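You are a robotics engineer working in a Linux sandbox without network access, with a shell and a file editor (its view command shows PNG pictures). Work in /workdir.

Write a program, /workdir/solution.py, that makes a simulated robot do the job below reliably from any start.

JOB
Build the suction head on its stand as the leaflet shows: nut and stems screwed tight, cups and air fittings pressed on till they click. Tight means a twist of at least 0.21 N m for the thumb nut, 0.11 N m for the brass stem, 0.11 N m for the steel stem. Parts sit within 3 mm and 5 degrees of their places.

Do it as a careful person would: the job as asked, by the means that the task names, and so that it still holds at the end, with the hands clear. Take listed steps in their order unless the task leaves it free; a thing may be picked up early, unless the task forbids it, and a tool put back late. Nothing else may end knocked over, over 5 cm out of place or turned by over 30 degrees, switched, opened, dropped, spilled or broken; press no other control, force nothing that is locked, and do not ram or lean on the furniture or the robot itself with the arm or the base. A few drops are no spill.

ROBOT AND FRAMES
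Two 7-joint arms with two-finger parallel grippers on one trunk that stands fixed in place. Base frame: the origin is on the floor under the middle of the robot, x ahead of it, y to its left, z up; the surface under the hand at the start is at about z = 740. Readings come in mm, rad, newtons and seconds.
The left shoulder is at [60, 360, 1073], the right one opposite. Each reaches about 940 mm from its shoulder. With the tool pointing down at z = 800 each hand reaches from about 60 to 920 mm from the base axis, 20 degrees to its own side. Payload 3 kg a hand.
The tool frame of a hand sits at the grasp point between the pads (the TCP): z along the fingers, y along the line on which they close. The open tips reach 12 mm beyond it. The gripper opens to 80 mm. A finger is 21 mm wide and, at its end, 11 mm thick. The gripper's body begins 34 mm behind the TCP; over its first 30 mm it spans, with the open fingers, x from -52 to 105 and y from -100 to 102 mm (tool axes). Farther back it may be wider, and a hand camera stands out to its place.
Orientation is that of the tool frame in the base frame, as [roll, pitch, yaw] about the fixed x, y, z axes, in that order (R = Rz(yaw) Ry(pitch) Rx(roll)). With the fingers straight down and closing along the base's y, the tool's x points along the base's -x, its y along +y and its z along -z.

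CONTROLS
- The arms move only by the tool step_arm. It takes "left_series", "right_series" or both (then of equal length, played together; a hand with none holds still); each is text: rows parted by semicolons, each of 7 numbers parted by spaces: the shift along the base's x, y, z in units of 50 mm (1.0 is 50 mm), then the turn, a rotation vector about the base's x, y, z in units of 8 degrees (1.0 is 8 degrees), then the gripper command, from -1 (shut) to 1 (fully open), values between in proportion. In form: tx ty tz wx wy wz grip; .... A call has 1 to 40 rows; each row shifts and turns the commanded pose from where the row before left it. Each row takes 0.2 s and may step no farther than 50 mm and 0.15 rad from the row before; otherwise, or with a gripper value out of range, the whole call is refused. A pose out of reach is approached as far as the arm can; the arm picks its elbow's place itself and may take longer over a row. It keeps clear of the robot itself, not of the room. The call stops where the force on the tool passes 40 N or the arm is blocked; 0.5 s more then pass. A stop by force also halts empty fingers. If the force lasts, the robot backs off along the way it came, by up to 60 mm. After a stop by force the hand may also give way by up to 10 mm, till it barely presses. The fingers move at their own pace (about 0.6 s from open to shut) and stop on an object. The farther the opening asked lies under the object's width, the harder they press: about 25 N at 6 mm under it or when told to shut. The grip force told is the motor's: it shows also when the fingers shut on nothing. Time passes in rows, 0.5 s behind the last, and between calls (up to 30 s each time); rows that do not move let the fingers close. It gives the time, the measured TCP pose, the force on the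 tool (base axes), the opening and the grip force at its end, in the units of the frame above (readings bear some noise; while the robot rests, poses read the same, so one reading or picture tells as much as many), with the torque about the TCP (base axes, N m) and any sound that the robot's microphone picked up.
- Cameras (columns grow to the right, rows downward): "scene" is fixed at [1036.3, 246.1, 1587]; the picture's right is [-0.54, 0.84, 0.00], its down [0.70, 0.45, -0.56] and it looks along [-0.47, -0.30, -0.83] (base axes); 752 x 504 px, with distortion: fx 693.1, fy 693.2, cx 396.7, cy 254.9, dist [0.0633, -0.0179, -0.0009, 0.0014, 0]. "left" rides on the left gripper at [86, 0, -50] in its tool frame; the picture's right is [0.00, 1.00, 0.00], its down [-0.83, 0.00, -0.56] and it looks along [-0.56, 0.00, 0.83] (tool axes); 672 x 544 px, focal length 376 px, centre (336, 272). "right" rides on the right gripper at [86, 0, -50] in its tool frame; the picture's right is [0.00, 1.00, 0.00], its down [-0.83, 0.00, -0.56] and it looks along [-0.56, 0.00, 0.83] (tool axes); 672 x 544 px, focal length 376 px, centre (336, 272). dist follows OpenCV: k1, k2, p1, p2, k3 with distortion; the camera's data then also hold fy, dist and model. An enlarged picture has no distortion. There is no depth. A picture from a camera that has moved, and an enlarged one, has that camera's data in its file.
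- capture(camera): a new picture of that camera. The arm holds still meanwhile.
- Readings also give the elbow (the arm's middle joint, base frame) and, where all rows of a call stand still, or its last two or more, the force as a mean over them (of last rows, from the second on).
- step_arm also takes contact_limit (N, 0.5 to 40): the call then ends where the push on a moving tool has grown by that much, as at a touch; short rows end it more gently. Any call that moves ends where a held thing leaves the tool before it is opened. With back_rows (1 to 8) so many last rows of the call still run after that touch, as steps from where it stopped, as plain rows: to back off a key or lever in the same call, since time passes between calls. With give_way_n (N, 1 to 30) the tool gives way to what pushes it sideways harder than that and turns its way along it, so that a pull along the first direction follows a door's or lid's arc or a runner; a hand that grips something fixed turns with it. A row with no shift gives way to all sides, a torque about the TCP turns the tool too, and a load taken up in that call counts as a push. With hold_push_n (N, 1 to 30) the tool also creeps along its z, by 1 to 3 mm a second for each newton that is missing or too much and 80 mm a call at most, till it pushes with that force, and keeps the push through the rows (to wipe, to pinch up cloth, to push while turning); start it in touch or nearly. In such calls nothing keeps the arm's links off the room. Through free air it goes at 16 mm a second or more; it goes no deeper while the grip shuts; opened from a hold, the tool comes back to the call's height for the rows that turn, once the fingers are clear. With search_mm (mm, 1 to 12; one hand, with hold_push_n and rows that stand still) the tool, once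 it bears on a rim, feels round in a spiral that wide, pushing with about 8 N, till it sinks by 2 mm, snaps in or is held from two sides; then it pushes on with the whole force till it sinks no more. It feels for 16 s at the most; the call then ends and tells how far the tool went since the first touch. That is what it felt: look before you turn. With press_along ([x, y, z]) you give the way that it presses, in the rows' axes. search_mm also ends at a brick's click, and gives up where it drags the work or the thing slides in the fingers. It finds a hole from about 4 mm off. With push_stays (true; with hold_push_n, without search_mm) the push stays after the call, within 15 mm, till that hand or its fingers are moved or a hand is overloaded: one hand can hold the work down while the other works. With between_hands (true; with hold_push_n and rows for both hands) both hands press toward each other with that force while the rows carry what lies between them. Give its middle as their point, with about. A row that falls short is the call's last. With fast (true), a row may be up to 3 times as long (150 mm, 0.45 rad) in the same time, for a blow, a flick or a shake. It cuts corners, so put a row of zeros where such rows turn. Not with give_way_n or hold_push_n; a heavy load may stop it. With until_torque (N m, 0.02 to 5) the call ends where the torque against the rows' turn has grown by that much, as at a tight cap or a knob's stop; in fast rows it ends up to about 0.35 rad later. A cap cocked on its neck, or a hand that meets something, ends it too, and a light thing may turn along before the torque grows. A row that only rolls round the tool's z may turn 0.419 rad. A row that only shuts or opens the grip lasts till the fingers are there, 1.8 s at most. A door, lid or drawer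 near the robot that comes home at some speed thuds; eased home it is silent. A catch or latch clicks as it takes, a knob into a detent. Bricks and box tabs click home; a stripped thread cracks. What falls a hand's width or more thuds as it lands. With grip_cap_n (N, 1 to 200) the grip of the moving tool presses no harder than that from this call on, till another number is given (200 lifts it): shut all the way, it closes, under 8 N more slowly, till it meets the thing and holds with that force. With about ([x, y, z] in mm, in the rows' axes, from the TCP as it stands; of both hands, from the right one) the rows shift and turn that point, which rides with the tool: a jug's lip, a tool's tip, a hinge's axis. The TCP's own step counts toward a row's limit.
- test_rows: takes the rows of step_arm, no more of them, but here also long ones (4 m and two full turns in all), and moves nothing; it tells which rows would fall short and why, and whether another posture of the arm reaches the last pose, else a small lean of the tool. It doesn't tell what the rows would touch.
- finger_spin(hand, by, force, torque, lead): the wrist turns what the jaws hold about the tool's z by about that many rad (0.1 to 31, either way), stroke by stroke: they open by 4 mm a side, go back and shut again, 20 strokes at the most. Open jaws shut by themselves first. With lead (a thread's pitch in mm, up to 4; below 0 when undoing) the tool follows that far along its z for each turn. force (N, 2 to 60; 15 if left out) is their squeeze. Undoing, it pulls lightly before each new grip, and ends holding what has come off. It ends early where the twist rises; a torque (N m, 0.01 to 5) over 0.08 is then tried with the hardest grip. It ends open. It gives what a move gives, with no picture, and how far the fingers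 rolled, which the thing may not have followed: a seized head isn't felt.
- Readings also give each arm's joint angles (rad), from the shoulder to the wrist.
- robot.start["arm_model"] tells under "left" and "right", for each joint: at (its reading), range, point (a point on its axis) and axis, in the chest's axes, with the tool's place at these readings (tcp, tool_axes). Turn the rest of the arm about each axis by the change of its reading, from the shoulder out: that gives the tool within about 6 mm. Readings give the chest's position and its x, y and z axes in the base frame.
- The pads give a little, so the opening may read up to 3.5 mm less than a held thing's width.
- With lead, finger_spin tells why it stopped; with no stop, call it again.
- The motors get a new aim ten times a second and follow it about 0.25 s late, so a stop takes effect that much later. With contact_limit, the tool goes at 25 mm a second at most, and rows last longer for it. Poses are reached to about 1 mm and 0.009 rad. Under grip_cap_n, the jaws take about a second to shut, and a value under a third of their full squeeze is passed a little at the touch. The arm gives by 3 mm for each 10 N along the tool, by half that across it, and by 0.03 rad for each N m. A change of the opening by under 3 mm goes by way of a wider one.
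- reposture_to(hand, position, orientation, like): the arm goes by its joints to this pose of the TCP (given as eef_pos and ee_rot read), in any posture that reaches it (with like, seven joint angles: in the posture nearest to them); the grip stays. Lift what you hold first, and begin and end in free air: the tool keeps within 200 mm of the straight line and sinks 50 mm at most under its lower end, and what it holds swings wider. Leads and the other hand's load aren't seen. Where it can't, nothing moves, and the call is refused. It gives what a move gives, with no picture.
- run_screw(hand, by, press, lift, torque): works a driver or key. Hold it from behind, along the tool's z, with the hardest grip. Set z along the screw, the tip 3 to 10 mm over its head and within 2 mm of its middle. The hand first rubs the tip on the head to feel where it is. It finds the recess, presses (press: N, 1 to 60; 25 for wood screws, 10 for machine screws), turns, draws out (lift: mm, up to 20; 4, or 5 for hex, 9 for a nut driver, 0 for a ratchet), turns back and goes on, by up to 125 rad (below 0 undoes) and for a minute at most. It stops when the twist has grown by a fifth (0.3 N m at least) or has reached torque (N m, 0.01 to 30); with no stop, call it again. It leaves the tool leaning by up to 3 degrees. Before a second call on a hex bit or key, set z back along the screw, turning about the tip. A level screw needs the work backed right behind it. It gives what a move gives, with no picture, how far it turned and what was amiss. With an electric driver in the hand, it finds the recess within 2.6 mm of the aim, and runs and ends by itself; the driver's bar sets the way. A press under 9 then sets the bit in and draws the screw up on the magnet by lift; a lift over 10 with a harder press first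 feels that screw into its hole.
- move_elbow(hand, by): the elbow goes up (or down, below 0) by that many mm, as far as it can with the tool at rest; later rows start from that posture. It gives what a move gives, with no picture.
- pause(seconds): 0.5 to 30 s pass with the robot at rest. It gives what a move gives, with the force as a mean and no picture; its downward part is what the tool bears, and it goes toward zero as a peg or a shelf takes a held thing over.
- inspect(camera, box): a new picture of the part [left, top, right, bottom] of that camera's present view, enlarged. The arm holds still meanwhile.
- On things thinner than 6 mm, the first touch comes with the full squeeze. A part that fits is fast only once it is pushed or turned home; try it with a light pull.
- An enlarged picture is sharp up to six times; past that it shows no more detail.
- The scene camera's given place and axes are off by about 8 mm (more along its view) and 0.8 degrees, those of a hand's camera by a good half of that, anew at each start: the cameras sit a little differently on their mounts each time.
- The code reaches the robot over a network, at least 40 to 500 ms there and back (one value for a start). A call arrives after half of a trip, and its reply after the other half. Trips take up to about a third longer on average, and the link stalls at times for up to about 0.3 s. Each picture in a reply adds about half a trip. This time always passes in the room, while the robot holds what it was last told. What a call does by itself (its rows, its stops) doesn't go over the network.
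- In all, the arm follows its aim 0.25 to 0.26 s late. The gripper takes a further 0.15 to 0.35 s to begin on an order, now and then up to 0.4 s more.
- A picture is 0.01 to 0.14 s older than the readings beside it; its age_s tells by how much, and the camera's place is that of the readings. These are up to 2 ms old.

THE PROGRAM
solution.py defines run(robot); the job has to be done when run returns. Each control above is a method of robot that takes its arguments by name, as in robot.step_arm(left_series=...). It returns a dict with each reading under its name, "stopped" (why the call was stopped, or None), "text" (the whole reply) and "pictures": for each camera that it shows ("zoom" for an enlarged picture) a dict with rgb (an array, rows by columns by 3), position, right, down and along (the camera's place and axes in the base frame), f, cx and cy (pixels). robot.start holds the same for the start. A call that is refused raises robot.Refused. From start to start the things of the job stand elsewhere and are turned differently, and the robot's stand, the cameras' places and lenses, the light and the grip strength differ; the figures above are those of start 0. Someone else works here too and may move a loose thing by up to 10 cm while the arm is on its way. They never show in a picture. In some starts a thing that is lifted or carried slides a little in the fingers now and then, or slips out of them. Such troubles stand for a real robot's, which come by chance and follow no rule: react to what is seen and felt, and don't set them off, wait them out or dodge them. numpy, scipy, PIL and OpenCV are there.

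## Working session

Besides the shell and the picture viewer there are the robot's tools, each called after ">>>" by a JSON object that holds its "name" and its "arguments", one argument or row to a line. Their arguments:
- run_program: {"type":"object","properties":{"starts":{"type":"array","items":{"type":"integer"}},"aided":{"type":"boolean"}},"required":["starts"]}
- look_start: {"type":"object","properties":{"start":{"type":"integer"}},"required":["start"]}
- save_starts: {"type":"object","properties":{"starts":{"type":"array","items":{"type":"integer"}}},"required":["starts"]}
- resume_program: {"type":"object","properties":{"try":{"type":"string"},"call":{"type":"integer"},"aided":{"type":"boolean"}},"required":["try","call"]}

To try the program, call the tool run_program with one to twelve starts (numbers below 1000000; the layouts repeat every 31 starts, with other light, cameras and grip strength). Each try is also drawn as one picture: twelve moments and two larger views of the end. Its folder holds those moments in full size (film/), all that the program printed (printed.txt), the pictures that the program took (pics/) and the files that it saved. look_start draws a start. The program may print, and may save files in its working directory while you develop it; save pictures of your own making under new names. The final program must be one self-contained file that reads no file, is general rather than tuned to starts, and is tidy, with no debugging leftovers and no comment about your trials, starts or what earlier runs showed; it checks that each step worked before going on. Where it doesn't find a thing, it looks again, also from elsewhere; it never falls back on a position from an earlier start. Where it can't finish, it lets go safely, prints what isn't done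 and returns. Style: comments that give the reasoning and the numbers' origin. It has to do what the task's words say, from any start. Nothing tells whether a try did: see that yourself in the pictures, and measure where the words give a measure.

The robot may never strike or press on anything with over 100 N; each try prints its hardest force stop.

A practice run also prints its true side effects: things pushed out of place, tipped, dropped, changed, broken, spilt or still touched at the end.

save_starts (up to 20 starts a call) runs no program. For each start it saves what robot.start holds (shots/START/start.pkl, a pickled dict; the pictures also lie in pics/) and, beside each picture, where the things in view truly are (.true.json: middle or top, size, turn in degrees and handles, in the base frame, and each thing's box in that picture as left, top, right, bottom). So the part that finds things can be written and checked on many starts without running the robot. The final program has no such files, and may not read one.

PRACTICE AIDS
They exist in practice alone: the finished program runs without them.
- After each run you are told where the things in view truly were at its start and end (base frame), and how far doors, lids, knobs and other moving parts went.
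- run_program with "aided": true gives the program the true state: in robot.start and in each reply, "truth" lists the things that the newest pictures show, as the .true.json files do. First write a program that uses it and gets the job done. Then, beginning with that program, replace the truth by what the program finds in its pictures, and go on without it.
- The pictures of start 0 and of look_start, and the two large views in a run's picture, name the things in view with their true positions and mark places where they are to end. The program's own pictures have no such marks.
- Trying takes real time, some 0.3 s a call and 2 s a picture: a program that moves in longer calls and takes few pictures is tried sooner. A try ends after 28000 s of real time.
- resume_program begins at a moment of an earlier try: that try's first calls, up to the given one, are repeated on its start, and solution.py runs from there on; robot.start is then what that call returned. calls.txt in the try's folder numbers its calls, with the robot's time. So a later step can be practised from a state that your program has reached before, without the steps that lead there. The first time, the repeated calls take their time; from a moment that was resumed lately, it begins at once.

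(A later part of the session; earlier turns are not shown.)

```bash
cd /workdir && cat src/36_fixtures.py src/37_finder.py src/40_arm.py src/50_space.py
```

```text
def mat_outline(views, table):
    """Chart of the distance (mm) inside the mat's edge; below 0 outside it. The mat is convex."""
    mat = ndimage.binary_opening(Chart.layers(views, "mat", table).max(0).filled(0) > 0.6, iterations=3)
    labels, _ = ndimage.label(mat)
    cells = np.argwhere(np.bincount(labels[mat]).argmax() == labels)
    inside = cv2.fillConvexPoly(np.zeros(mat.shape, np.uint8), cv2.convexHull(cells[:, ::-1].astype(np.int32)), 1)
    return (ndimage.distance_transform_edt(inside) - ndimage.distance_transform_edt(1 - inside)) * Chart.CELL


def best_yaw(chart, spot, points, yaws):
    """The yaw at which a shape's points, set at the spot, cover most of what the chart shows."""
    return max(yaws, key=lambda yaw: chart[Chart.cells(upright(spot, yaw).out(points))].mean())


def find_stand(views, table):
    """The stand is known by its orange seat, 64 mm across; the dark plate gives its yaw."""
    plate, best = Chart.colour(views, "slate", table + 10), (0.15, None)
    for spot in Chart.peaks(Chart.colour(views, "orange", table + SEAT_TOP), 60, 0.1, 3):
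        yaw = best_yaw(plate, spot, STAND.points[STAND.colours == "slate"], np.radians(np.arange(0, 360, 3)))
        poses = [upright(spot + UP * table, yaw + more) for more in np.radians([-4, 0, 4])]
        best = max(best, best_match(STAND, poses, square(20, 4), views, 5), key=lambda match: match[0])
    return Thing(STAND, best[1]) if best[1] else None


def find_leaflet(views, stand):
    """The pose, facing the stand, at which the board is pale just inside its edge and not just outside."""
    def frame(border):
        corners = [(-210 - border, -border, 0), (210 + border, -border, 0),
                   (210 + border, 297 + border, 0), (-210 - border, 297 + border, 0)]
        points = np.concatenate([segment(a, b, 36)[0] for a, b in zip(corners, corners[1:] + corners[:1])])
        return LEAFLET.solids[0].pose.out(points)

    points = np.concatenate([frame(-14), frame(-70), frame(14)])
    signs = np.r_[np.ones(len(points) - len(frame(14))), -np.ones(len(frame(14)))]
    spots = Chart.GRID[::10, ::10].reshape(-1, 3) + UP * stand.pose.p[2]
    papers = []
    for view in views:
        drawn = sketch(view, stand.middle, 8)
        paper = cv2.blur(drawn.colour("pale"), (3, 3)) * (0.4 + 2 * cv2.blur(drawn.busy, (15, 15)))
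        papers.append((view, drawn, (paper - 0.4 * drawn.colour("mat") - 0.3) * drawn.open))
    best = (0.0, None)
    for yaw in np.radians(np.arange(0, 360, 6)):
        facing = spots[unit(stand.middle - spots) @ level(yaw - np.pi / 2) > 0.6]
        scores = np.zeros(len(facing))
        for view, drawn, paper in papers:
            pixels = view.pixels(facing[:, None] + upright([0, 0, 0], yaw).out(points))
            scores += (paper[drawn.cells(pixels)] * view.holds(pixels)) @ signs
        if len(scores) and scores.max() > best[0]:
            best = (scores.max(), upright(facing[scores.argmax()], yaw))
    return Thing(LEAFLET, best[1]) if best[1] else None


def heights_of(things, table):
    """Chart of the height above the table of what a part could lie on; pins and the like are left out."""
    chart = np.zeros(Chart.GRID.shape[:2], np.float32)
    for thing in things:
        cloud, cells = thing.cloud, Chart.cells(thing.cloud)
        np.maximum.at(chart, cells, cloud[:, 2] - table)
    return ndimage.grey_opening(ndimage.grey_closing(chart, 5), 5)


def footprint(things, margin=0):
    """Chart of what the things cover, seen from above, with a margin round them."""
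    chart = np.zeros(Chart.GRID.shape[:2], np.uint8)
    for thing in things:
        hull = cv2.convexHull(np.column_stack(Chart.cells(thing.cloud)[::-1]).astype(np.int32))
        cv2.fillConvexPoly(chart, hull, 1)
        cv2.polylines(chart, [hull], True, 1, 1 + round(2 * margin / Chart.CELL))
    return chart > 0


class Finder:
    """Looks for parts in a set of views, within a region of the chart, among the things known already."""

    def __init__(self, views, known, table, region):
        self.views, self.table = views, table
        self.known = [thing for thing in known if thing.shape is not LEAFLET]
        self.floor = heights_of(self.known, table)
        self.bare = ndimage.maximum_filter(self.floor, 3) < 2
        self.region = region & (self.floor < 19)
        self.clear = ndimage.binary_erosion(region, iterations=8) & (ndimage.maximum_filter(self.floor, 7) < 2)

    def chart(self, colour, height):
        """A colour's evidence at a height above the mat, or above the plate, arm or tray (10 to 16 mm up)."""
        low, high = (Chart.colour(self.views, colour, self.table + height + more) for more in (0, 12))
        return np.where(self.floor < 5, low, high) * self.region

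    def spots(self, part, lying):
        """Likely places: patches of its colour on the bare mat and on the fixtures, and whatever isn't mat."""
        colour, height, size = part.cue
        patch = self.chart(colour, 8 if lying else height)
        odd = 1 - Chart.layers(self.views, "mat", self.table + 8).max(0).filled(1)
        spots = []
        for chart, most in ((patch * self.bare, 3), (odd * self.clear, 4), (patch * ~self.bare, 4)):
            spots += [spot for spot in Chart.peaks(chart, size, 0.03, most) if all(length(spot - s) > 8 for s in spots)]
        return [spot + UP * self.table for spot in spots]

    def fixtures(self):
        """Spots all over the fixtures, where a part may not stand out by its colour."""
        return Chart.GRID[::12, ::12][(ndimage.maximum_filter(self.floor, 9) > 2)[::12, ::12] & self.region[::12, ::12]] \
            + UP * self.table

    def arm_poses(self, spot):
        """The tool arm is long: first its pale patch is matched on the chart."""
        chart = self.chart("pale", 10) * self.bare
        outline = ARM.solids[0].lines[0][::4] - ARM.middle
        points = np.concatenate([outline * [0.95, 0.75, 0], outline * [1.06, 1.35, 0]])
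        signs, middles, best = np.repeat([1, -0.7], len(outline)), spot + square(80, 5), (-np.inf, None)
        for yaw in np.radians(np.arange(0, 360, 5)):
            near = middles[np.abs((middles - spot) @ level(yaw + np.pi / 2)) < 12]
            scores = chart[Chart.cells(near[:, None] + points @ turn(UP * yaw).T)] @ signs
            if scores.max() > best[0]:
                best = (scores.max(), upright(near[scores.argmax()], yaw))
        return [best[1] @ upright([0, 0, 0], more) @ Pose(-ARM.middle * [1, 1, 0]) for more in (-0.04, 0, 0.04)]

    def match(self, part, poses, spot, reach):
        """The best of the poses round a spot, on any of the surfaces there."""
        under = np.unique(np.round(self.floor[Chart.cells(spot + square(reach, 6))] / 8) * 8)
        shifts = np.concatenate([square(reach, 3) + UP * z for z in {0, *under[under < 19]}])
        score, pose = best_match(part.shape, poses, shifts, self.views, 3.5)
        if score < 0.2:
            return 0.0, None
        thing, leaning = Thing(part.shape, pose), 0.15 * (pose.tilt > 0.1)
        near = [other for other in self.known if other.gap(thing.cloud) < 25]
        fit(thing, self.views, [3, 3, 2, leaning, leaning, 0.2], (3, 2, 1.2), near)
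        if not self.possible(thing, near):
            return 0.0, None
        return float(likeness(thing, np.zeros((1, 3)), self.views, 2, near)[0]), thing.pose

    def possible(self, thing, near):
        """It neither floats (a washer's height is allowed for, as that may be unseen yet) nor is sunk in anything."""
        cloud = thing.cloud
        gaps = np.min([cloud[:, 2] - self.table] + [other.distance(cloud) for other in near], axis=0)
        twin = any(length(other.middle - thing.middle) < 9 for other in near)
        return -4.2 < gaps.min() < 10 and np.mean(gaps < -3) < 0.05 and not twin and self.region[Chart.cells(thing.middle)]

    def trials(self, part):
        """From the usual to the rare: the likeness that makes a trial needless, poses, a spot and how far round it."""
        for spot in self.spots(part, False):
            yield part.sure, self.arm_poses(spot) if part.shape is ARM else part.poses(spot, [0]), spot, 12
        lying = self.spots(part, True) if len(part.topples) else []
        for spot in lying:
            yield part.sure, part.poses(spot, part.topples), spot, 18
        for spot in self.fixtures() if part.shape is not ARM else []:
            yield 0.85 * part.sure, part.poses(spot, [0]), spot, 12
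        # Propped on an edge, a part may have any tilt.
        for spot in lying:
            yield 0.85 * part.sure, part.poses(spot, np.radians([35, 110, 145])), spot, 12

    def search(self, part):
        """The likeliest pose, as (likeness, pose)."""
        best = (0.0, None)
        for enough, *trial in self.trials(part):
            if best[0] > enough:
                break
            best = max(best, self.match(part, *trial), key=lambda match: match[0])
        return best


# ---------------------------------------------------------------------------
# An arm: what it can reach, and its controls in terms of poses.
# ---------------------------------------------------------------------------

POINTING_DOWN = np.diag([-1.0, 1.0, -1.0])


def tool_axes(yaw, lean=(0, 0, 0)):
    """Fingers down and turned by yaw (at 0 the camera is on the robot's side), then leant by a rotation vector."""
    return turn(lean) @ turn(UP * yaw) @ POINTING_DOWN


def pitched(yaw, pitch=0.0):
    """Fingers down, turned by yaw and tipped about the closing line; above 0 the camera's side rises."""
    return tool_axes(yaw) @ turn([0, pitch, 0])


def staring(point, distance, axes):
    """The tool's pose at which its camera has a point in the middle of the picture, so far away."""
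    return Pose(point - axes @ LENS.out([0, 0, distance]), axes)


def yaw_and_lean(axes):
    lean = swing(-UP, axes[:, 2])
    return bearing((lean.T @ axes @ POINTING_DOWN)[:, 0]), turn_of(lean)


def line(start, end, step, long_way=False):
    """Poses from start to end, one for each row; a row may turn 0.15 rad (task sheet)."""
    (yaw, lean), (end_yaw, end_lean) = yaw_and_lean(start.R), yaw_and_lean(end.R)
    spin = wrap(end_yaw - yaw)
    spin -= 2 * np.pi * np.sign(spin) * long_way
    count = max(1, int(np.ceil(max(length(end.p - start.p) / step, np.hypot(spin, length(end_lean - lean)) / 0.135))))
    return [Pose(start.p + (end.p - start.p) * share, tool_axes(yaw + spin * share, lean + (end_lean - lean) * share))
            for share in np.arange(1, count + 1) / count]


class Joints:
    """The arm's model from robot.start, to tell beforehand whether and how it reaches a pose."""

    # Straighter than this the elbow gains next to no reach, and the arm falls short.
    LEAST_BEND = 0.72

    def __init__(self, start, name):
        model = start["arm_model"][name]
        chest = Pose(start["chest position"], np.transpose(start["chest axes"]))
        self.at = np.array(model["at"])
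        self.points, self.axes = chest.out(model["point"]), unit(np.array(model["axis"]) @ chest.R.T)
        self.tool = chest @ Pose(model["tcp"], Rotation.from_matrix(np.transpose(model["tool_axes"])).as_matrix())
        self.low, self.high = np.array(model["range"]).T + [[0.08], [-0.08]]
        self.low[3] = self.LEAST_BEND
        self.shoulder = self.points[0]

    def forward(self, angles):
        """The tool's pose, and a point and the axis of each joint."""
        R, p, points, axes = np.eye(3), np.zeros(3), [], []
        for point, axis, angle in zip(self.points, self.axes, angles - self.at):
            points.append(R @ point + p)
            axes.append(R @ axis)
            R = R @ turn(axis * angle)
            p = points[-1] - R @ point
        return Pose(p, R) @ self.tool, np.array(points), np.array(axes)

    def solve(self, pose, angles=None):
        """Joint angles for a pose, with the elbow up, or None.
        From given angles it does as the robot does in one row: the least change, so the elbow drifts."""
        upright_elbow = angles is None
        if upright_elbow:
            angles = self.at.copy()
            swivel = bearing(pose.p - self.shoulder) - bearing(self.tool.p - self.shoulder)
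            angles[0] += swivel * self.axes[0, 2]
            middle = (self.low[6] + self.high[6]) / 2
            spin = yaw_and_lean(pose.R)[0] - yaw_and_lean(self.tool.R)[0] - swivel
            angles[6] = middle + wrap(angles[6] + spin * self.axes[6, 2] - middle)
        for _ in range(25):
            tool, points, axes = self.forward(angles)
            error = np.r_[pose.p - tool.p, 300 * cv2.Rodrigues(pose.R @ tool.R.T)[0].ravel()]
            if length(error) < 1.0:
                return angles
            slopes = np.r_[np.cross(axes, tool.p - points).T, 300 * axes.T]
            inverse = slopes.T @ np.linalg.inv(slopes @ slopes.T + 100 * np.eye(6))
            lift = -0.1 * angles[2] * np.eye(7)[2] * upright_elbow
            step = inverse @ (error - slopes @ lift) + lift
            angles = np.clip(angles + step * min(1, 0.5 / np.abs(step).max()), self.low, self.high)
        return None

    def body(self, angles):
        """Balls (centres and radii) that cover the arm from the elbow on, and then the hand."""
        tool, points, axes = self.forward(angles)
        wrist, back, across = points[4], axes[4] * np.sign(axes[4] @ (points[3] - points[4])), axes[5]
        arm = [(wrist + back * along, 66) for along in (0, 80, 160, 240, 320, 384)]
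        arm += [(wrist + back * along + across * side, 58) for along in (0, 80) for side in (-65, 65)]
        arm += [(points[3] + axes[3] * side, 66) for side in (-60, 60)] + [(points[2], 66)]
        arm += [(tool.out([0, 0, z]), 52) for z in (-200, -250)]
        hand = [(tool.out(centre), 60) for centre in ([0, -65, -85], [0, 65, -85], [0, 0, -20], [65, 0, -75], [0, 0, -140])]
        return np.array([ball[0] for ball in arm + hand]), np.array([ball[1] for ball in arm + hand]), len(arm)

    def may_reach(self, pose):
        """A quick first test: the wrist's distance from the shoulder (719 mm with the arm straight)."""
        flange = pose.out([0, 0, -207]) - self.shoulder
        along = flange @ pose.axis
        return np.hypot(along, length(flange - along * pose.axis) - 88) < 715


class Arm:
    def __init__(self, robot, name):
        self.robot, self.name = robot, name
        self.joints, self.camera = Joints(robot.start, name), Camera()
        self.side = np.sign(self.joints.shoulder[1])
        self.order = 80.0  # the opening asked for
        # The part in the hand, the plan it was taken by, and its pose in the tool frame: then, and now.
        self.load = self.plan = self.taken = self.hold = None
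        self.read(robot.start)

    def read(self, reply):
        self.pose = Pose(reply[self.name + "_eef_pos"],
                         Rotation.from_euler("xyz", reply[self.name + "_ee_rot"]).as_matrix())
        self.width = reply[self.name + "_gripper_width"]
        self.angles = np.array(reply[self.name + "_joint angles"])
        self.force = np.array(reply.get(self.name + "_mean force", reply[self.name + "_contact_force"]))
        self.moment = np.array(reply[self.name + "_moment"])
        self.stopped, self.text = reply["stopped"], reply["text"]
        if self.load:
            self.load.pose = self.pose @ self.hold

    def ask(self, control, **arguments):
        try:
            return getattr(self.robot, control)(**arguments)
        except self.robot.Refused as refusal:
            raise Setback(f"{control} was refused: {refusal}") from refusal

    def call(self, control, **arguments):
        self.read(self.ask(control, **arguments))
        if self.load and self.order == 0 and self.width < 3 and control != "finger_spin":
            lost, self.load = self.load, None
            lost.forget()
            raise Setback(f"the {lost.name} has slipped out of the fingers")
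        return not self.stopped

    def follow(self, poses, **options):
        """Steps through the poses, counted from where the tool is. False if it was stopped on the way."""
        rows = [[*((b.p - a.p) / 50), *(np.degrees(turn_of(b.R @ a.R.T)) / 8), self.order / 40 - 1]
                for a, b in zip([self.pose] + poses, poses)]
        for first in range(0, len(rows), 40):
            series = "; ".join(" ".join(f"{value:.5f}" for value in row) for row in rows[first:first + 40])
            if not self.call("step_arm", **{self.name + "_series": series}, **options):
                return False
        return True

    def move(self, pose, step=30, **options):
        return self.follow(line(self.pose, pose, step), **options)

    def rest(self, rows=2, **options):
        return self.follow([self.pose] * rows, **options)

    def settle(self, pose, within=0.5, tries=3):
        """The joints stick by up to a millimetre, so the last bit across goes by the readings."""
        for _ in range(tries):
            if length((pose.p - self.pose.p)[:2]) < within:
                break
            self.follow([Pose([*pose.p[:2], self.pose.p[2]], self.pose.R)] * 2)

    def grip(self, width):
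        self.order = float(np.clip(width, 0, 80))
        self.rest(1)

    def view(self, point=None, size=None):
        """A picture: all of it, or enlarged to so many mm round a point."""
        if point is None:
            return self.as_view(self.ask("capture", camera=self.name)["pictures"][self.name])
        whole = self.robot.start["pictures"][self.name]
        frame = np.array(whole["rgb"].shape[1::-1])
        local = (self.pose @ LENS @ self.camera.error).into(point)
        # Past six times an enlarged picture shows no more (task sheet).
        half = frame / 2 * np.clip(size * whole["f"] / local[2] / frame[1], 1 / 6, 0.98)
        centre = np.clip(local[:2] / local[2] * whole["f"] + [whole["cx"], whole["cy"]], half, frame - half)
        return self.as_view(self.enlarged(np.r_[centre - half, centre + half]))

    def enlarged(self, corners):
        return self.ask("inspect", camera=self.name, box=[int(v) for v in corners])["pictures"]["zoom"]

    def panorama(self):
        """The whole view with twice the detail, put together from its four quarters."""
        height, width = np.array(self.robot.start["pictures"][self.name]["rgb"].shape[:2]) // 2
        return self.as_view(mosaic([[self.enlarged([x, y, x + width, y + height]) for x in (0, width)] for y in (0, height)]))

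    def as_view(self, picture):
        self.camera.compare(picture["position"], (self.pose @ LENS).p)
        return View(picture, self.camera, fingers(self.pose, self.width))


# ---------------------------------------------------------------------------
# Free space: how near a pose comes to things, and ways from one pose to another.
# ---------------------------------------------------------------------------

class Space:
    """What one arm has to keep clear of, as it is known now."""

    FAR = 30.0  # gaps are told up to this width
    TRAVEL_GAP = 20.0  # over half a row's step, so that nothing is passed through between two rows

    def __init__(self, bench, arm, things=None, around=None):
        """The other arm counts as at home: it is sent there before this one moves."""
        self.arm, self.table, self.leaflet, self.stand = arm, bench.table, bench.leaflet, bench.stand
        self.cloud = np.concatenate([thing.cloud for thing in things or bench.things()])
        if around is not None:
            self.cloud = self.cloud[np.linalg.norm(self.cloud[:, :2] - around[:2], axis=1) < 230]
        other = bench.other(arm)
        self.balls, self.radii, _ = other.joints.body(other.joints.solve(bench.home(other)))

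    def hand_gap(self, tool, width, most=FAR):
        hand = Hand(width)
        return min(hand.lowest(tool) - self.table, hand.gap(tool, self.cloud, most))

    def thing_gap(self, thing):
        return min(self.FAR, thing.gap(self.cloud), thing.cloud[:, 2].min() - self.table)

    def arm_gap(self, angles):
        centres, radii, count = self.arm.joints.body(angles)
        apart = np.linalg.norm(centres[:, None] - self.balls, axis=2) - radii[:, None] - self.radii
        wall = WALL - self.stand.pose.into(centres)[:, 1] - radii
        return min(apart.min(), wall.min(), (self.leaflet.distance(centres[:count]) - radii[:count]).min(),
                   (centres[:count, 2] - radii[:count]).min() - self.table)

    def reaches(self, tool):
        """Whether the arm gets there without touching the wall, the leaflet or the other arm."""
        if not self.arm.joints.may_reach(tool):
            return False
        angles = self.arm.joints.solve(tool)
        return angles is not None and self.arm_gap(angles) > 8

    def gap(self, tool):
        """For the hand as it is now, with its load."""
        gap = self.hand_gap(tool, max(self.arm.width, self.arm.order))
        return min(gap, self.thing_gap(Thing(self.arm.load.shape, tool @ self.arm.hold))) if self.arm.load else gap

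    def allows(self, poses):
        """Near its two ends a way may be as close to things as the ends are."""
        ends = [(end.p, self.gap(end)) for end in (self.arm.pose, poses[-1])]
        angles = self.arm.angles
        arm_gap = min(5, self.arm_gap(angles) - 1)
        for pose in poses:
            angles = self.arm.joints.solve(pose, angles)
            need = min([self.TRAVEL_GAP] + [gap - 1 + 0.1 * length(pose.p - p) for p, gap in ends])
            if angles is None or self.arm_gap(angles) < arm_gap or self.gap(pose) < need:
                return False
        return True

    def lowest(self, tool):
        """Height of the lowest point of the hand and its load above the table."""
        load = [(tool @ self.arm.hold).out(self.arm.load.shape.cloud)[:, 2].min()] if self.arm.load else []
        return min([Hand(self.arm.width).lowest(tool)] + load) - self.table

    def route(self, goal, step=36):
        """Up, across and down. The lowest way is taken, as a load may slip, but none under 85 mm:
        that clears any loose part, also one that isn't where it was seen."""
        start = self.arm.pose
        for height in (0, 85, 130, 175, 230, 300, 360):
            if height == 0 and length(goal.p[:2] - start.p[:2]) > 30:
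                continue
            a, b = (end.raised(max(0.0, height - self.lowest(end))) for end in (start, goal))
            # The last choice is by a place in front of the shoulder, where the wrist is free to turn.
            detour = Pose([520, 130 * self.arm.side, max(a.p[2], b.p[2])], tool_axes(-0.6 * self.arm.side))
            for corners, long_way in (([a, b], False), ([a, b], True), ([a, detour, b], False)):
                legs = zip([start] + corners, corners + [goal])
                poses = [pose for c, d in legs if c is not d and (length(c.p - d.p) > 0.1 or c.R.tolist() != d.R.tolist())
                         for pose in line(c, d, step, long_way and c is a and d is b)]
                if not poses or self.allows(poses):
                    return poses
        return None
```

```bash
cd /workdir && cat src/55_bench.py src/60_grips.py
```

```text
# ---------------------------------------------------------------------------
# The bench as it is known, and the looking that keeps it known.
# ---------------------------------------------------------------------------

NO_SHIFT = np.zeros((1, 3))


class Bench:
    # Places and yaws from which a hand's camera, 20 degrees off the vertical, takes in the whole bench.
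    # The fingertips then are 360 mm up, a hand's width over the leaflet.
    LOOKOUTS = [([400, -60, 460], 0.0), ([600, 230, 450], -1.57), ([800, -20, 450], -3.13)]

    def __init__(self, robot):
        self.arms = [Arm(robot, "left"), Arm(robot, "right")]
        self.working = self.arms[0]
        self.table = 740.0  # "about", by the task sheet; measured along with the stand
        self.stand = self.tray = self.leaflet = self.mat = None
        self.bare = np.zeros(Chart.GRID.shape[:2], bool)  # where the mat holds nothing but known things
        self.parts = parts_of_the_job()

    # What is where.

    def other(self, arm):
        return self.arms[arm is self.arms[0]]

    def loose(self):
        return [part for part in self.parts if part.pose and not part.done and all(part is not arm.load for arm in self.arms)]

    def fixed(self):
        return [self.stand, self.tray, self.leaflet] + [part for part in self.parts if part.done]

    def things(self):
        return self.fixed() + self.loose()

    def near(self, thing, within=60):
        return [other for other in self.things() if other is not thing and other.gap(thing.cloud[::5]) < within]

    def seat(self, part):
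        """Where a part belongs: over the part that guides it, as that really sits."""
        if part.guide is None or not self.parts[part.guide].done:
            return self.stand.pose @ part.seat
        guide = self.parts[part.guide]
        yaw = self.stand.pose.yaw + (wrap(guide.pose.yaw - self.stand.pose.yaw, guide.period) if guide.period else 0)
        return upright([*guide.pose.p[:2], self.table], yaw) @ Pose(part.seat.p - guide.seat.p * [1, 1, 0])

    def workplace(self):
        """The mat in front of the leaflet, as far as a tipped hand reaches; parts may overhang its edge."""
        shoulders = np.min([np.linalg.norm((Chart.GRID - arm.joints.shoulder)[..., :2], axis=2) for arm in self.arms], axis=0)
        return (self.mat > -12) & (self.leaflet.pose.into(Chart.GRID)[..., 1] < 10) & (shoulders < 940)

    def toll(self, arm):
        """What it costs a plan to change arms, and to bring in one whose camera isn't checked yet."""
        return 0.4 * (arm is not self.working) + 0.8 * (not arm.camera.known)

    def places(self, part, tilt=0.0):
        """Free places on the mat for a part, as (cost, pose), cheapest first. Good ones are near,
        well away from other things and from the mat's edge, and in easy reach of a hand that points down."""
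        def clearance(blocked):
            return ndimage.distance_transform_edt(~blocked) * Chart.CELL

        free = clearance(footprint([thing for thing in self.things() if thing is not part]) | ~(self.bare & self.workplace()))
        prices = 0.04 * np.maximum(0, 35 - free) + 0.03 * np.maximum(0, 55 - clearance(footprint([self.stand]))) \
            + 0.04 * np.maximum(0, 50 - self.mat) + 99 * (free < 10)
        spots = Chart.GRID[::8, ::8][free[::8, ::8] > 14] + UP * self.table
        away = np.linalg.norm((spots - part.middle)[:, :2], axis=1)
        reach = np.min([self.toll(arm) + 0.02 * np.maximum(0, np.linalg.norm((spots - arm.joints.shoulder)[:, :2], axis=1) - 700)
                        for arm in self.arms], axis=0)
        places = []
        for yaw in np.arange(0, 6.2, np.pi / 4) if tilt else np.arange(0, part.period, np.pi / 4) if part.period else [0.0]:
            outline = part.resting(np.zeros(3), yaw, tilt).out(part.shape.cloud[::9])
            costs = prices[Chart.cells(spots[:, None] + outline)].max(1) + reach + 0.003 * away + 0.5 * (away < 25)
            for _ in range(3 if tilt or part.period else 8):
                if len(costs) and costs.min() < 99:
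                    spot = spots[costs.argmin()]
                    places.append((costs.min(), part.resting(spot, yaw, tilt)))
                    costs[np.linalg.norm(spots - spot, axis=1) < 45] = 99
        return sorted(places, key=lambda place: place[0])

    # Getting about.

    def home(self, arm):
        """High in front of the shoulder, out of the other arm's way. Any nearer, and the elbow would swing outward."""
        return Pose([540, 360 * arm.side, self.table + 500], tool_axes(0))

    def go(self, arm, goal):
        """Brings a hand to a pose by a free way, with the other one at home."""
        self.go_home(self.other(arm))
        self.working = arm
        self.travel(arm, goal)

    def go_home(self, arm):
        if length(arm.pose.p - self.home(arm).p) > 30:
            self.travel(arm, self.home(arm))

    def travel(self, arm, goal):
        poses = Space(self, arm).route(goal)
        if poses is None or (abs(arm.angles[2]) > 0.6 and arm.angles[1] > 0.3):
            # The elbow has drifted to one side; on top, it leaves the arm the most room.
            arm.call("move_elbow", hand=arm.name, by=100)
            note("elbow", arm.angles, poses is None, arm.stopped)
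            poses = Space(self, arm).route(goal)
        if poses is None:
            raise Setback(f"there is no free way for the {arm.name} hand")
        if not arm.follow(poses + [goal]):
            raise Setback(f"the {arm.name} hand was stopped on its way: {arm.stopped}")
        if length(arm.pose.p - goal.p) > 8:
            raise Setback(f"the {arm.name} hand fell short")

    # Looking.

    def lookouts(self):
        return [staring(np.array(place) + UP * self.table, 0, pitched(yaw, 0.25)) for place, yaw in self.LOOKOUTS]

    def first_look(self):
        """Finds the stand and the leaflet. Till then the hands stay above anything that a bench may hold."""
        left, right = self.arms
        for arm in self.arms:
            arm.move(arm.pose.raised(max(0.0, self.table + 390 - arm.pose.p[2])), 40)
        right.move(self.home(right), 45)
        views = []
        for pose in self.lookouts():
            left.follow(line(left.pose, pose, 45) + [pose] * 2)
            views.append(left.panorama())
        left.camera.cast = np.median([c for c in (mat_colour(view.rgb) for view in views) if c is not None], axis=0)
        self.stand = find_stand(views, self.table)
        fit(self.stand, views, [15, 15, 4, 0, 0, 0.1], (10, 7, 5, 3, 2, 1.5, 1), cameras=[left.camera])
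        self.table = self.stand.pose.p[2]
        self.tray = Thing(TRAY, self.stand.pose @ TRAY_ON_BENCH)
        self.leaflet = find_leaflet(views, self.stand)
        fit(self.leaflet, views, [15, 15, 0, 0, 0, 0.1], (16, 12, 8, 5, 3, 2))
        self.mat = mat_outline(views, self.table)
        return views

    def viewpoint(self, arm, point, distance, yaw, pitch, space):
        """A free pose from which the camera looks at a point, as near to the wish as can be."""
        for more, turned, tipped in sorted(itertools.product((0, 40, 90), np.arange(-3, 3.1, 0.3), (0, 0.3, -0.3, 0.6)),
                                           key=lambda c: c[0] / 80 + abs(c[1]) + 1.5 * abs(c[2])):
            pose = staring(point, distance + more, pitched(yaw + turned, pitch + tipped))
            if arm.joints.may_reach(pose) and space.lowest(pose) > 85 and space.hand_gap(pose, 80) > 20 \
                    and space.reaches(pose) and in_sight(point[None], (pose @ LENS).p, [self.leaflet])[0]:
                return pose
        raise Setback("there is no place to look from")

    def calibrate(self, arm, views):
        """The camera's mount is off by some mm. Seen from all round, the stand stays put only if that is allowed for."""
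        seat, space = self.stand.pose.out([0, 0, SEAT_TOP]), Space(self, arm)
        ahead = bearing(seat - arm.joints.shoulder)
        first = arm is self.arms[0]
        arm.order = 80.0
        for yaw, pitch in ((-3.0, 0.0), (-2.0, 0.7), (-1.0, 0.0), (0.2, 0.0), (1.4, 0.5)):
            self.go(arm, self.viewpoint(arm, seat, 170, ahead + yaw * arm.side, pitch, space))
            views = views + [arm.view(seat, 110)]
            if not first and len(views) < 4:
                views.append(arm.view())
        if not first:
            arm.camera.cast = np.median([c for c in (mat_colour(view.rgb) for view in views[1:4:2]) if c is not None], axis=0)
        freedom = [5, 5, 4, 0, 0, 0.02] if first else [0.5, 0.5, 0.3, 0, 0, 0.002]
        share = fit(self.stand, views, freedom, (2, 1.5, 1, 0.7, 0.5, 0.4) if first else (10, 7, 5, 3, 2, 1, 0.7, 0.5, 0.4),
                    others=self.near(self.stand), cameras=[arm.camera])
        note("calibrated", arm.name, share, self.stand.pose.p, self.stand.pose.yaw, arm.camera.shift, arm.camera.error.p)
        arm.camera.known = True
        self.table = self.stand.pose.p[2]
        self.tray.pose = self.stand.pose @ TRAY_ON_BENCH

    def views_of(self, spot, distance, size):
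        """Pictures of a place, so many mm across, from three sides."""
        arm, views = self.working if self.working.camera.known else self.arms[0], []
        ahead, space = bearing(spot - arm.joints.shoulder), Space(self, arm)
        arm.order = 80.0
        for yaw in (-2.7, -1.0, 0.7)[::-1 if arm.angles[6] > -0.8 else 1]:
            self.go(arm, self.viewpoint(arm, spot, distance, ahead + yaw * arm.side, 0.15, space))
            views.append(arm.view(spot, size))
        return views

    def stand_on_support(self, part):
        """A part that stands has its foot at the height of what is under it, which is known better than pictures tell."""
        if part.pose.tilt < 0.01:
            plumb = part.pose.out(part.shape.middle * [1, 1, 0]) + UP * np.arange(5, -5, -0.1)[:, None]
            solid = np.min([plumb[:, 2] - self.table] + [thing.distance(plumb) for thing in self.near(part, 10)], axis=0) < 0.05
            if solid.any() and not solid[0]:
                part.pose = part.pose.raised(plumb[solid.argmax(), 2] - part.pose.p[2])

    def survey(self, views, region):
        """Forgets the parts in the region that are no longer where they were, and looks for all that are missing:
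        the plain ones first, so that they are ruled out for the rest."""
        for part in self.loose():
            if region[Chart.cells(part.middle)] \
                    and best_match(part.shape, [part.pose], square(3, 1.5), views, 2, self.near(part))[0] < 0.65 * part.sure:
                note("gone", part.name)
                part.forget()
        for part in (self.parts[k] for k in (2, 0, 1, 4, 5, 8, 7, 9, 10, 6, 3)):
            if part.pose is None:
                score, pose = Finder(views, self.things(), self.table, region).search(part)
                note("search", part.name, score, pose and pose.p, pose and pose.tilt)
                if score > 0.8 * part.sure:
                    part.pose = pose
                    self.stand_on_support(part)
        seen = Chart.layers(views, "mat", self.table).max(0)
        bare = ndimage.binary_closing((seen.filled(0) > 0.5) | footprint(self.things(), 8), iterations=3)
        self.bare = np.where(region & ~np.ma.getmaskarray(seen), bare, self.bare)

    def look_round(self, spot):
        """Someone may move a thing by 100 mm (task sheet); one that fell seldom gets farther."""
        spot = np.array([*spot[:2], self.table + 15])
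        self.survey(self.views_of(spot, 280, 320), self.workplace() & (np.linalg.norm((Chart.GRID - spot)[..., :2], axis=2) < 135))

    def look_all_over(self):
        arm, views = self.arms[0], []
        arm.order = 80.0
        for pose in self.lookouts():
            self.go(arm, pose)
            views.append(arm.panorama())
        self.survey(views, self.workplace())

    def seek(self, part):
        """Looks where it was last, then all over, then at one piece of the bench after the other from nearer by."""
        if part.last_place is not None:
            self.look_round(part.last_place)
        if part.pose is None:
            self.look_all_over()
        for spot in Chart.GRID[20::85, 20::85][ndimage.binary_dilation(self.workplace(), iterations=20)[20::85, 20::85]]:
            if part.pose is None:
                self.look_round(spot)
        if part.pose is None:
            raise Setback(f"the {part.name} is nowhere to be seen")

    def examine(self, part):
        """How a part lies that doesn't stand has to be measured from close by and from several sides."""
        views = self.views_of(part.middle, 170 + part.shape.radius, 2.2 * part.shape.radius + 40)
        others, before = self.near(part), part.pose
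        part.pose = best_match(part.shape, [part.pose], square(6, 1.5), views, 2, others)[1]
        share = fit(part, views, [3, 3, 3, 0.2, 0.2, 0.2], (3, 2, 1.5, 1, 0.7, 0.5, 0.4), others)
        score = likeness(part, NO_SHIFT, views, 1, others)[0]
        note("examined", part.name, part.pose.p - before.p, before.tilt, part.pose.tilt, share, score)
        part.examined = True
        if score < 0.7 * part.sure:
            part.forget()


# ---------------------------------------------------------------------------
# Choosing a grip that is free both where the part is and where it is to go.
# ---------------------------------------------------------------------------

HOVER = 50.0  # so far above a grip the camera has the part near the middle of its picture


class Grip:
    """The pads on one of a part's bands, the hand tipped about the closing line and set off to one side."""

    def __init__(self, band, pitch, offset, cost):
        self.along, lowest, self.width = band
        self.pitch, self.cost, self.thin = pitch, cost, 0 < lowest < 2
        tool = Pose([offset, 0, 0], pitched(0, pitch))
        heights = np.arange(-20, 20, 0.1)
        self.local = tool.raised(lowest - heights[self.under_pads(tool.into(heights[:, None] * UP), 0)].min(initial=20))
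        if abs(pitch) < 1.2:
            # A tipped finger's corner must stay above what the part stands on.
            self.local = self.local.raised(max(0.0, 1.3 - Hand(0).lowest(self.local, fingers_only=True)))

    @staticmethod
    def under_pads(points, margin):
        return (np.abs(points[:, 0]) < 10.5 - margin) & (points[:, 2] > -5.5 + margin) & (points[:, 2] < 12 - margin)

    def tool(self, pose, spin):
        return pose @ upright([self.along, 0, 0], spin) @ self.local

    def suits(self, part):
        """The pads meet the band before anything else of the hand meets the part, and cover enough of it."""
        points = self.tool(Pose(), np.pi / 2 * (part.shape is FLANGE)).into(part.shape.cloud)
        touching = np.abs(np.abs(points[:, 1]) - self.width / 2) < 1.0
        return (touching & self.under_pads(points, 2.5)).sum() >= 2 and Hand(self.width + 4).gap(Pose(), points, 5) > 1


@functools.lru_cache
def grips_for(part, pitches, offsets=(0, 3, -3, 6, -6)):
    """Cheapest first. Tipped with the camera's side up, the hand has more room and a steeper view than the other way."""
    grips = [Grip(band, pitch, offset, 0.5 * rank + 2.5 * abs(pitch) + 0.3 * (pitch < 0) + 0.12 * abs(offset))
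             for (rank, band), pitch, offset in itertools.product(enumerate(part.bands), pitches, offsets)
             if (band[1] < 0) == (abs(pitch) > np.pi / 2)]
    return sorted((grip for grip in grips if grip.suits(part)), key=lambda grip: grip.cost)


def mounting_grips(part):
    """What is screwed on has to lie along the tool's z."""
    return grips_for(part, (0,), (0,)) if part.twist else grips_for(part, (0, 0.15, -0.15, 0.3, -0.3, 0.45))


def moving_grips(part):
    """To set a lying part up, the hand is tipped one way as it takes it and the other way as it sets it down."""
    if part.pose.tilt < 0.5:
        return grips_for(part, (0, 0.15, -0.15, 0.3, -0.3, 0.45, -0.45, 0.6))
    return grips_for(part, tuple(side * pitch for pitch in np.arange(0.3, 2.9, 0.15) for side in (1, -1)))


class Plan:
    """Which arm takes a part with which grip, turned how about the part's axis at either end, and opened how far."""

    def __init__(self, arm, grip, take, leave, goal):
        self.arm, self.grip, self.goal = arm, grip, goal
        (take_cost, self.spin, self.opening), (leave_cost, self.goal_spin, self.release) = take, leave
        self.cost = grip.cost + take_cost + leave_cost


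class Planner:
    SPINS = np.arange(24) * np.pi / 12

    def __init__(self, bench, part, things=None):
        self.bench, self.part = bench, part
        self.things = [thing for thing in things or bench.things() if thing is not part]
        self.spaces, self.rooms = {}, {}

    def spins(self, pose):
        """The tool arm is gripped across; a part that doesn't stand is gripped with the closing line level."""
        if self.part.shape is ARM:
            return [0.0, np.pi]
        if abs(np.sin(pose.tilt)) < 0.25:
            return self.SPINS
        spin = bearing(pose.R[2])
        return [spin, spin + np.pi]

    def space(self, arm, pose):
        if (arm, pose) not in self.spaces:
            self.spaces[arm, pose] = Space(self.bench, arm, self.things, pose.p)
        return self.spaces[arm, pose]

    def room(self, space, grip, pose, spin):
        """(cost, opening) of the hand coming down over the part; None where there is no room for it."""
        if (grip, pose, spin) not in self.rooms:
            tool, found = grip.tool(pose, spin), None
            for play, price in ((7, 0.6), (14, 0)):
                opening = grip.width + play
                if space.hand_gap(tool, opening, 2) < 1.0:
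                    break
                # The gap to what the part stands on is left aside by counting from 4 mm up.
                gap = min(space.hand_gap(tool.raised(height), opening, 6) for height in (4, 15, 28, HOVER))
                own = min(Hand(opening).gap(tool.raised(height), pose.out(self.part.shape.cloud), 3.5) for height in (0, 8, 20))
                if gap > 1.2 and own > 1.5:
                    found = min(found or (9, 0), (price + 0.4 * max(0, 5 - min(gap, own + 2)), opening))
            self.rooms[grip, pose, spin] = found
        return self.rooms[grip, pose, spin]

    def best_stance(self, arm, grip, pose, spins):
        """(cost, spin, opening) of the best way for this arm to have the part there; None if there is none."""
        choices, best = [], None
        for spin in spins:
            tool = grip.tool(pose, spin)
            if tool.axis[2] < -0.4 and arm.joints.may_reach(tool):
                # The middle of the wrist's range lies 0.78 rad to the inside of the arm's direction.
                aside = wrap(yaw_and_lean(tool.R)[0] - bearing(tool.p - arm.joints.shoulder) + 0.78 * arm.side)
                choices.append((0.06 * aside ** 2 + 0.5 * (1 + tool.axis[2]), spin, tool))
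        for cost, spin, tool in sorted(choices, key=lambda choice: choice[0]):
            space = self.space(arm, pose)
            room = None if best and cost >= best[0] - 0.05 else self.room(space, grip, pose, spin)
            if room and (not best or cost + room[0] < best[0]) \
                    and space.reaches(tool) and space.reaches(tool.raised(HOVER + 30)):
                best = (cost + room[0], spin, room[1])
        return best

    def can_take(self, grips, dearest):
        return any((self.best_stance(arm, grip, self.part.pose, self.spins(self.part.pose)) or [9])[0] < dearest
                   for grip in grips for arm in self.bench.arms)

    def leave(self, arm, grip, spin, goals, dearest=np.inf):
        """The cheapest of the goals for a part held like that, as (stance, goal); None if there is none."""
        best = None
        for cost, goal in goals:
            if cost < dearest - 0.2:
                # With holes to line up, the turn at the goal follows from the turn at the start.
                spins = spin + np.arange(0, 6.2, self.part.period) if self.part.period else self.spins(goal)
                stance = self.best_stance(arm, grip, goal, spins)
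                if stance and cost + stance[0] < dearest:
                    dearest = cost + stance[0]
                    best = ((dearest, *stance[1:]), goal)
        return best

    def plan(self, grips, goals):
        """The cheapest plan to bring the part to one of the goals, given as (cost, pose); None if there is none."""
        part, best, least = self.part, None, min([cost for cost, _ in goals], default=0)
        for grip, arm in itertools.product(grips, self.bench.arms):
            toll = self.bench.toll(arm)
            for spins in [[spin] for spin in self.spins(part.pose)] if part.period else [self.spins(part.pose)]:
                spare = best.cost - grip.cost - toll if best else np.inf
                take = spare > least + 0.3 and self.best_stance(arm, grip, part.pose, spins)
                leave = take and self.leave(arm, grip, take[1], goals, spare - take[0])
                if leave:
                    best = Plan(arm, grip, (take[0] + toll, *take[1:]), *leave)
        return best
```

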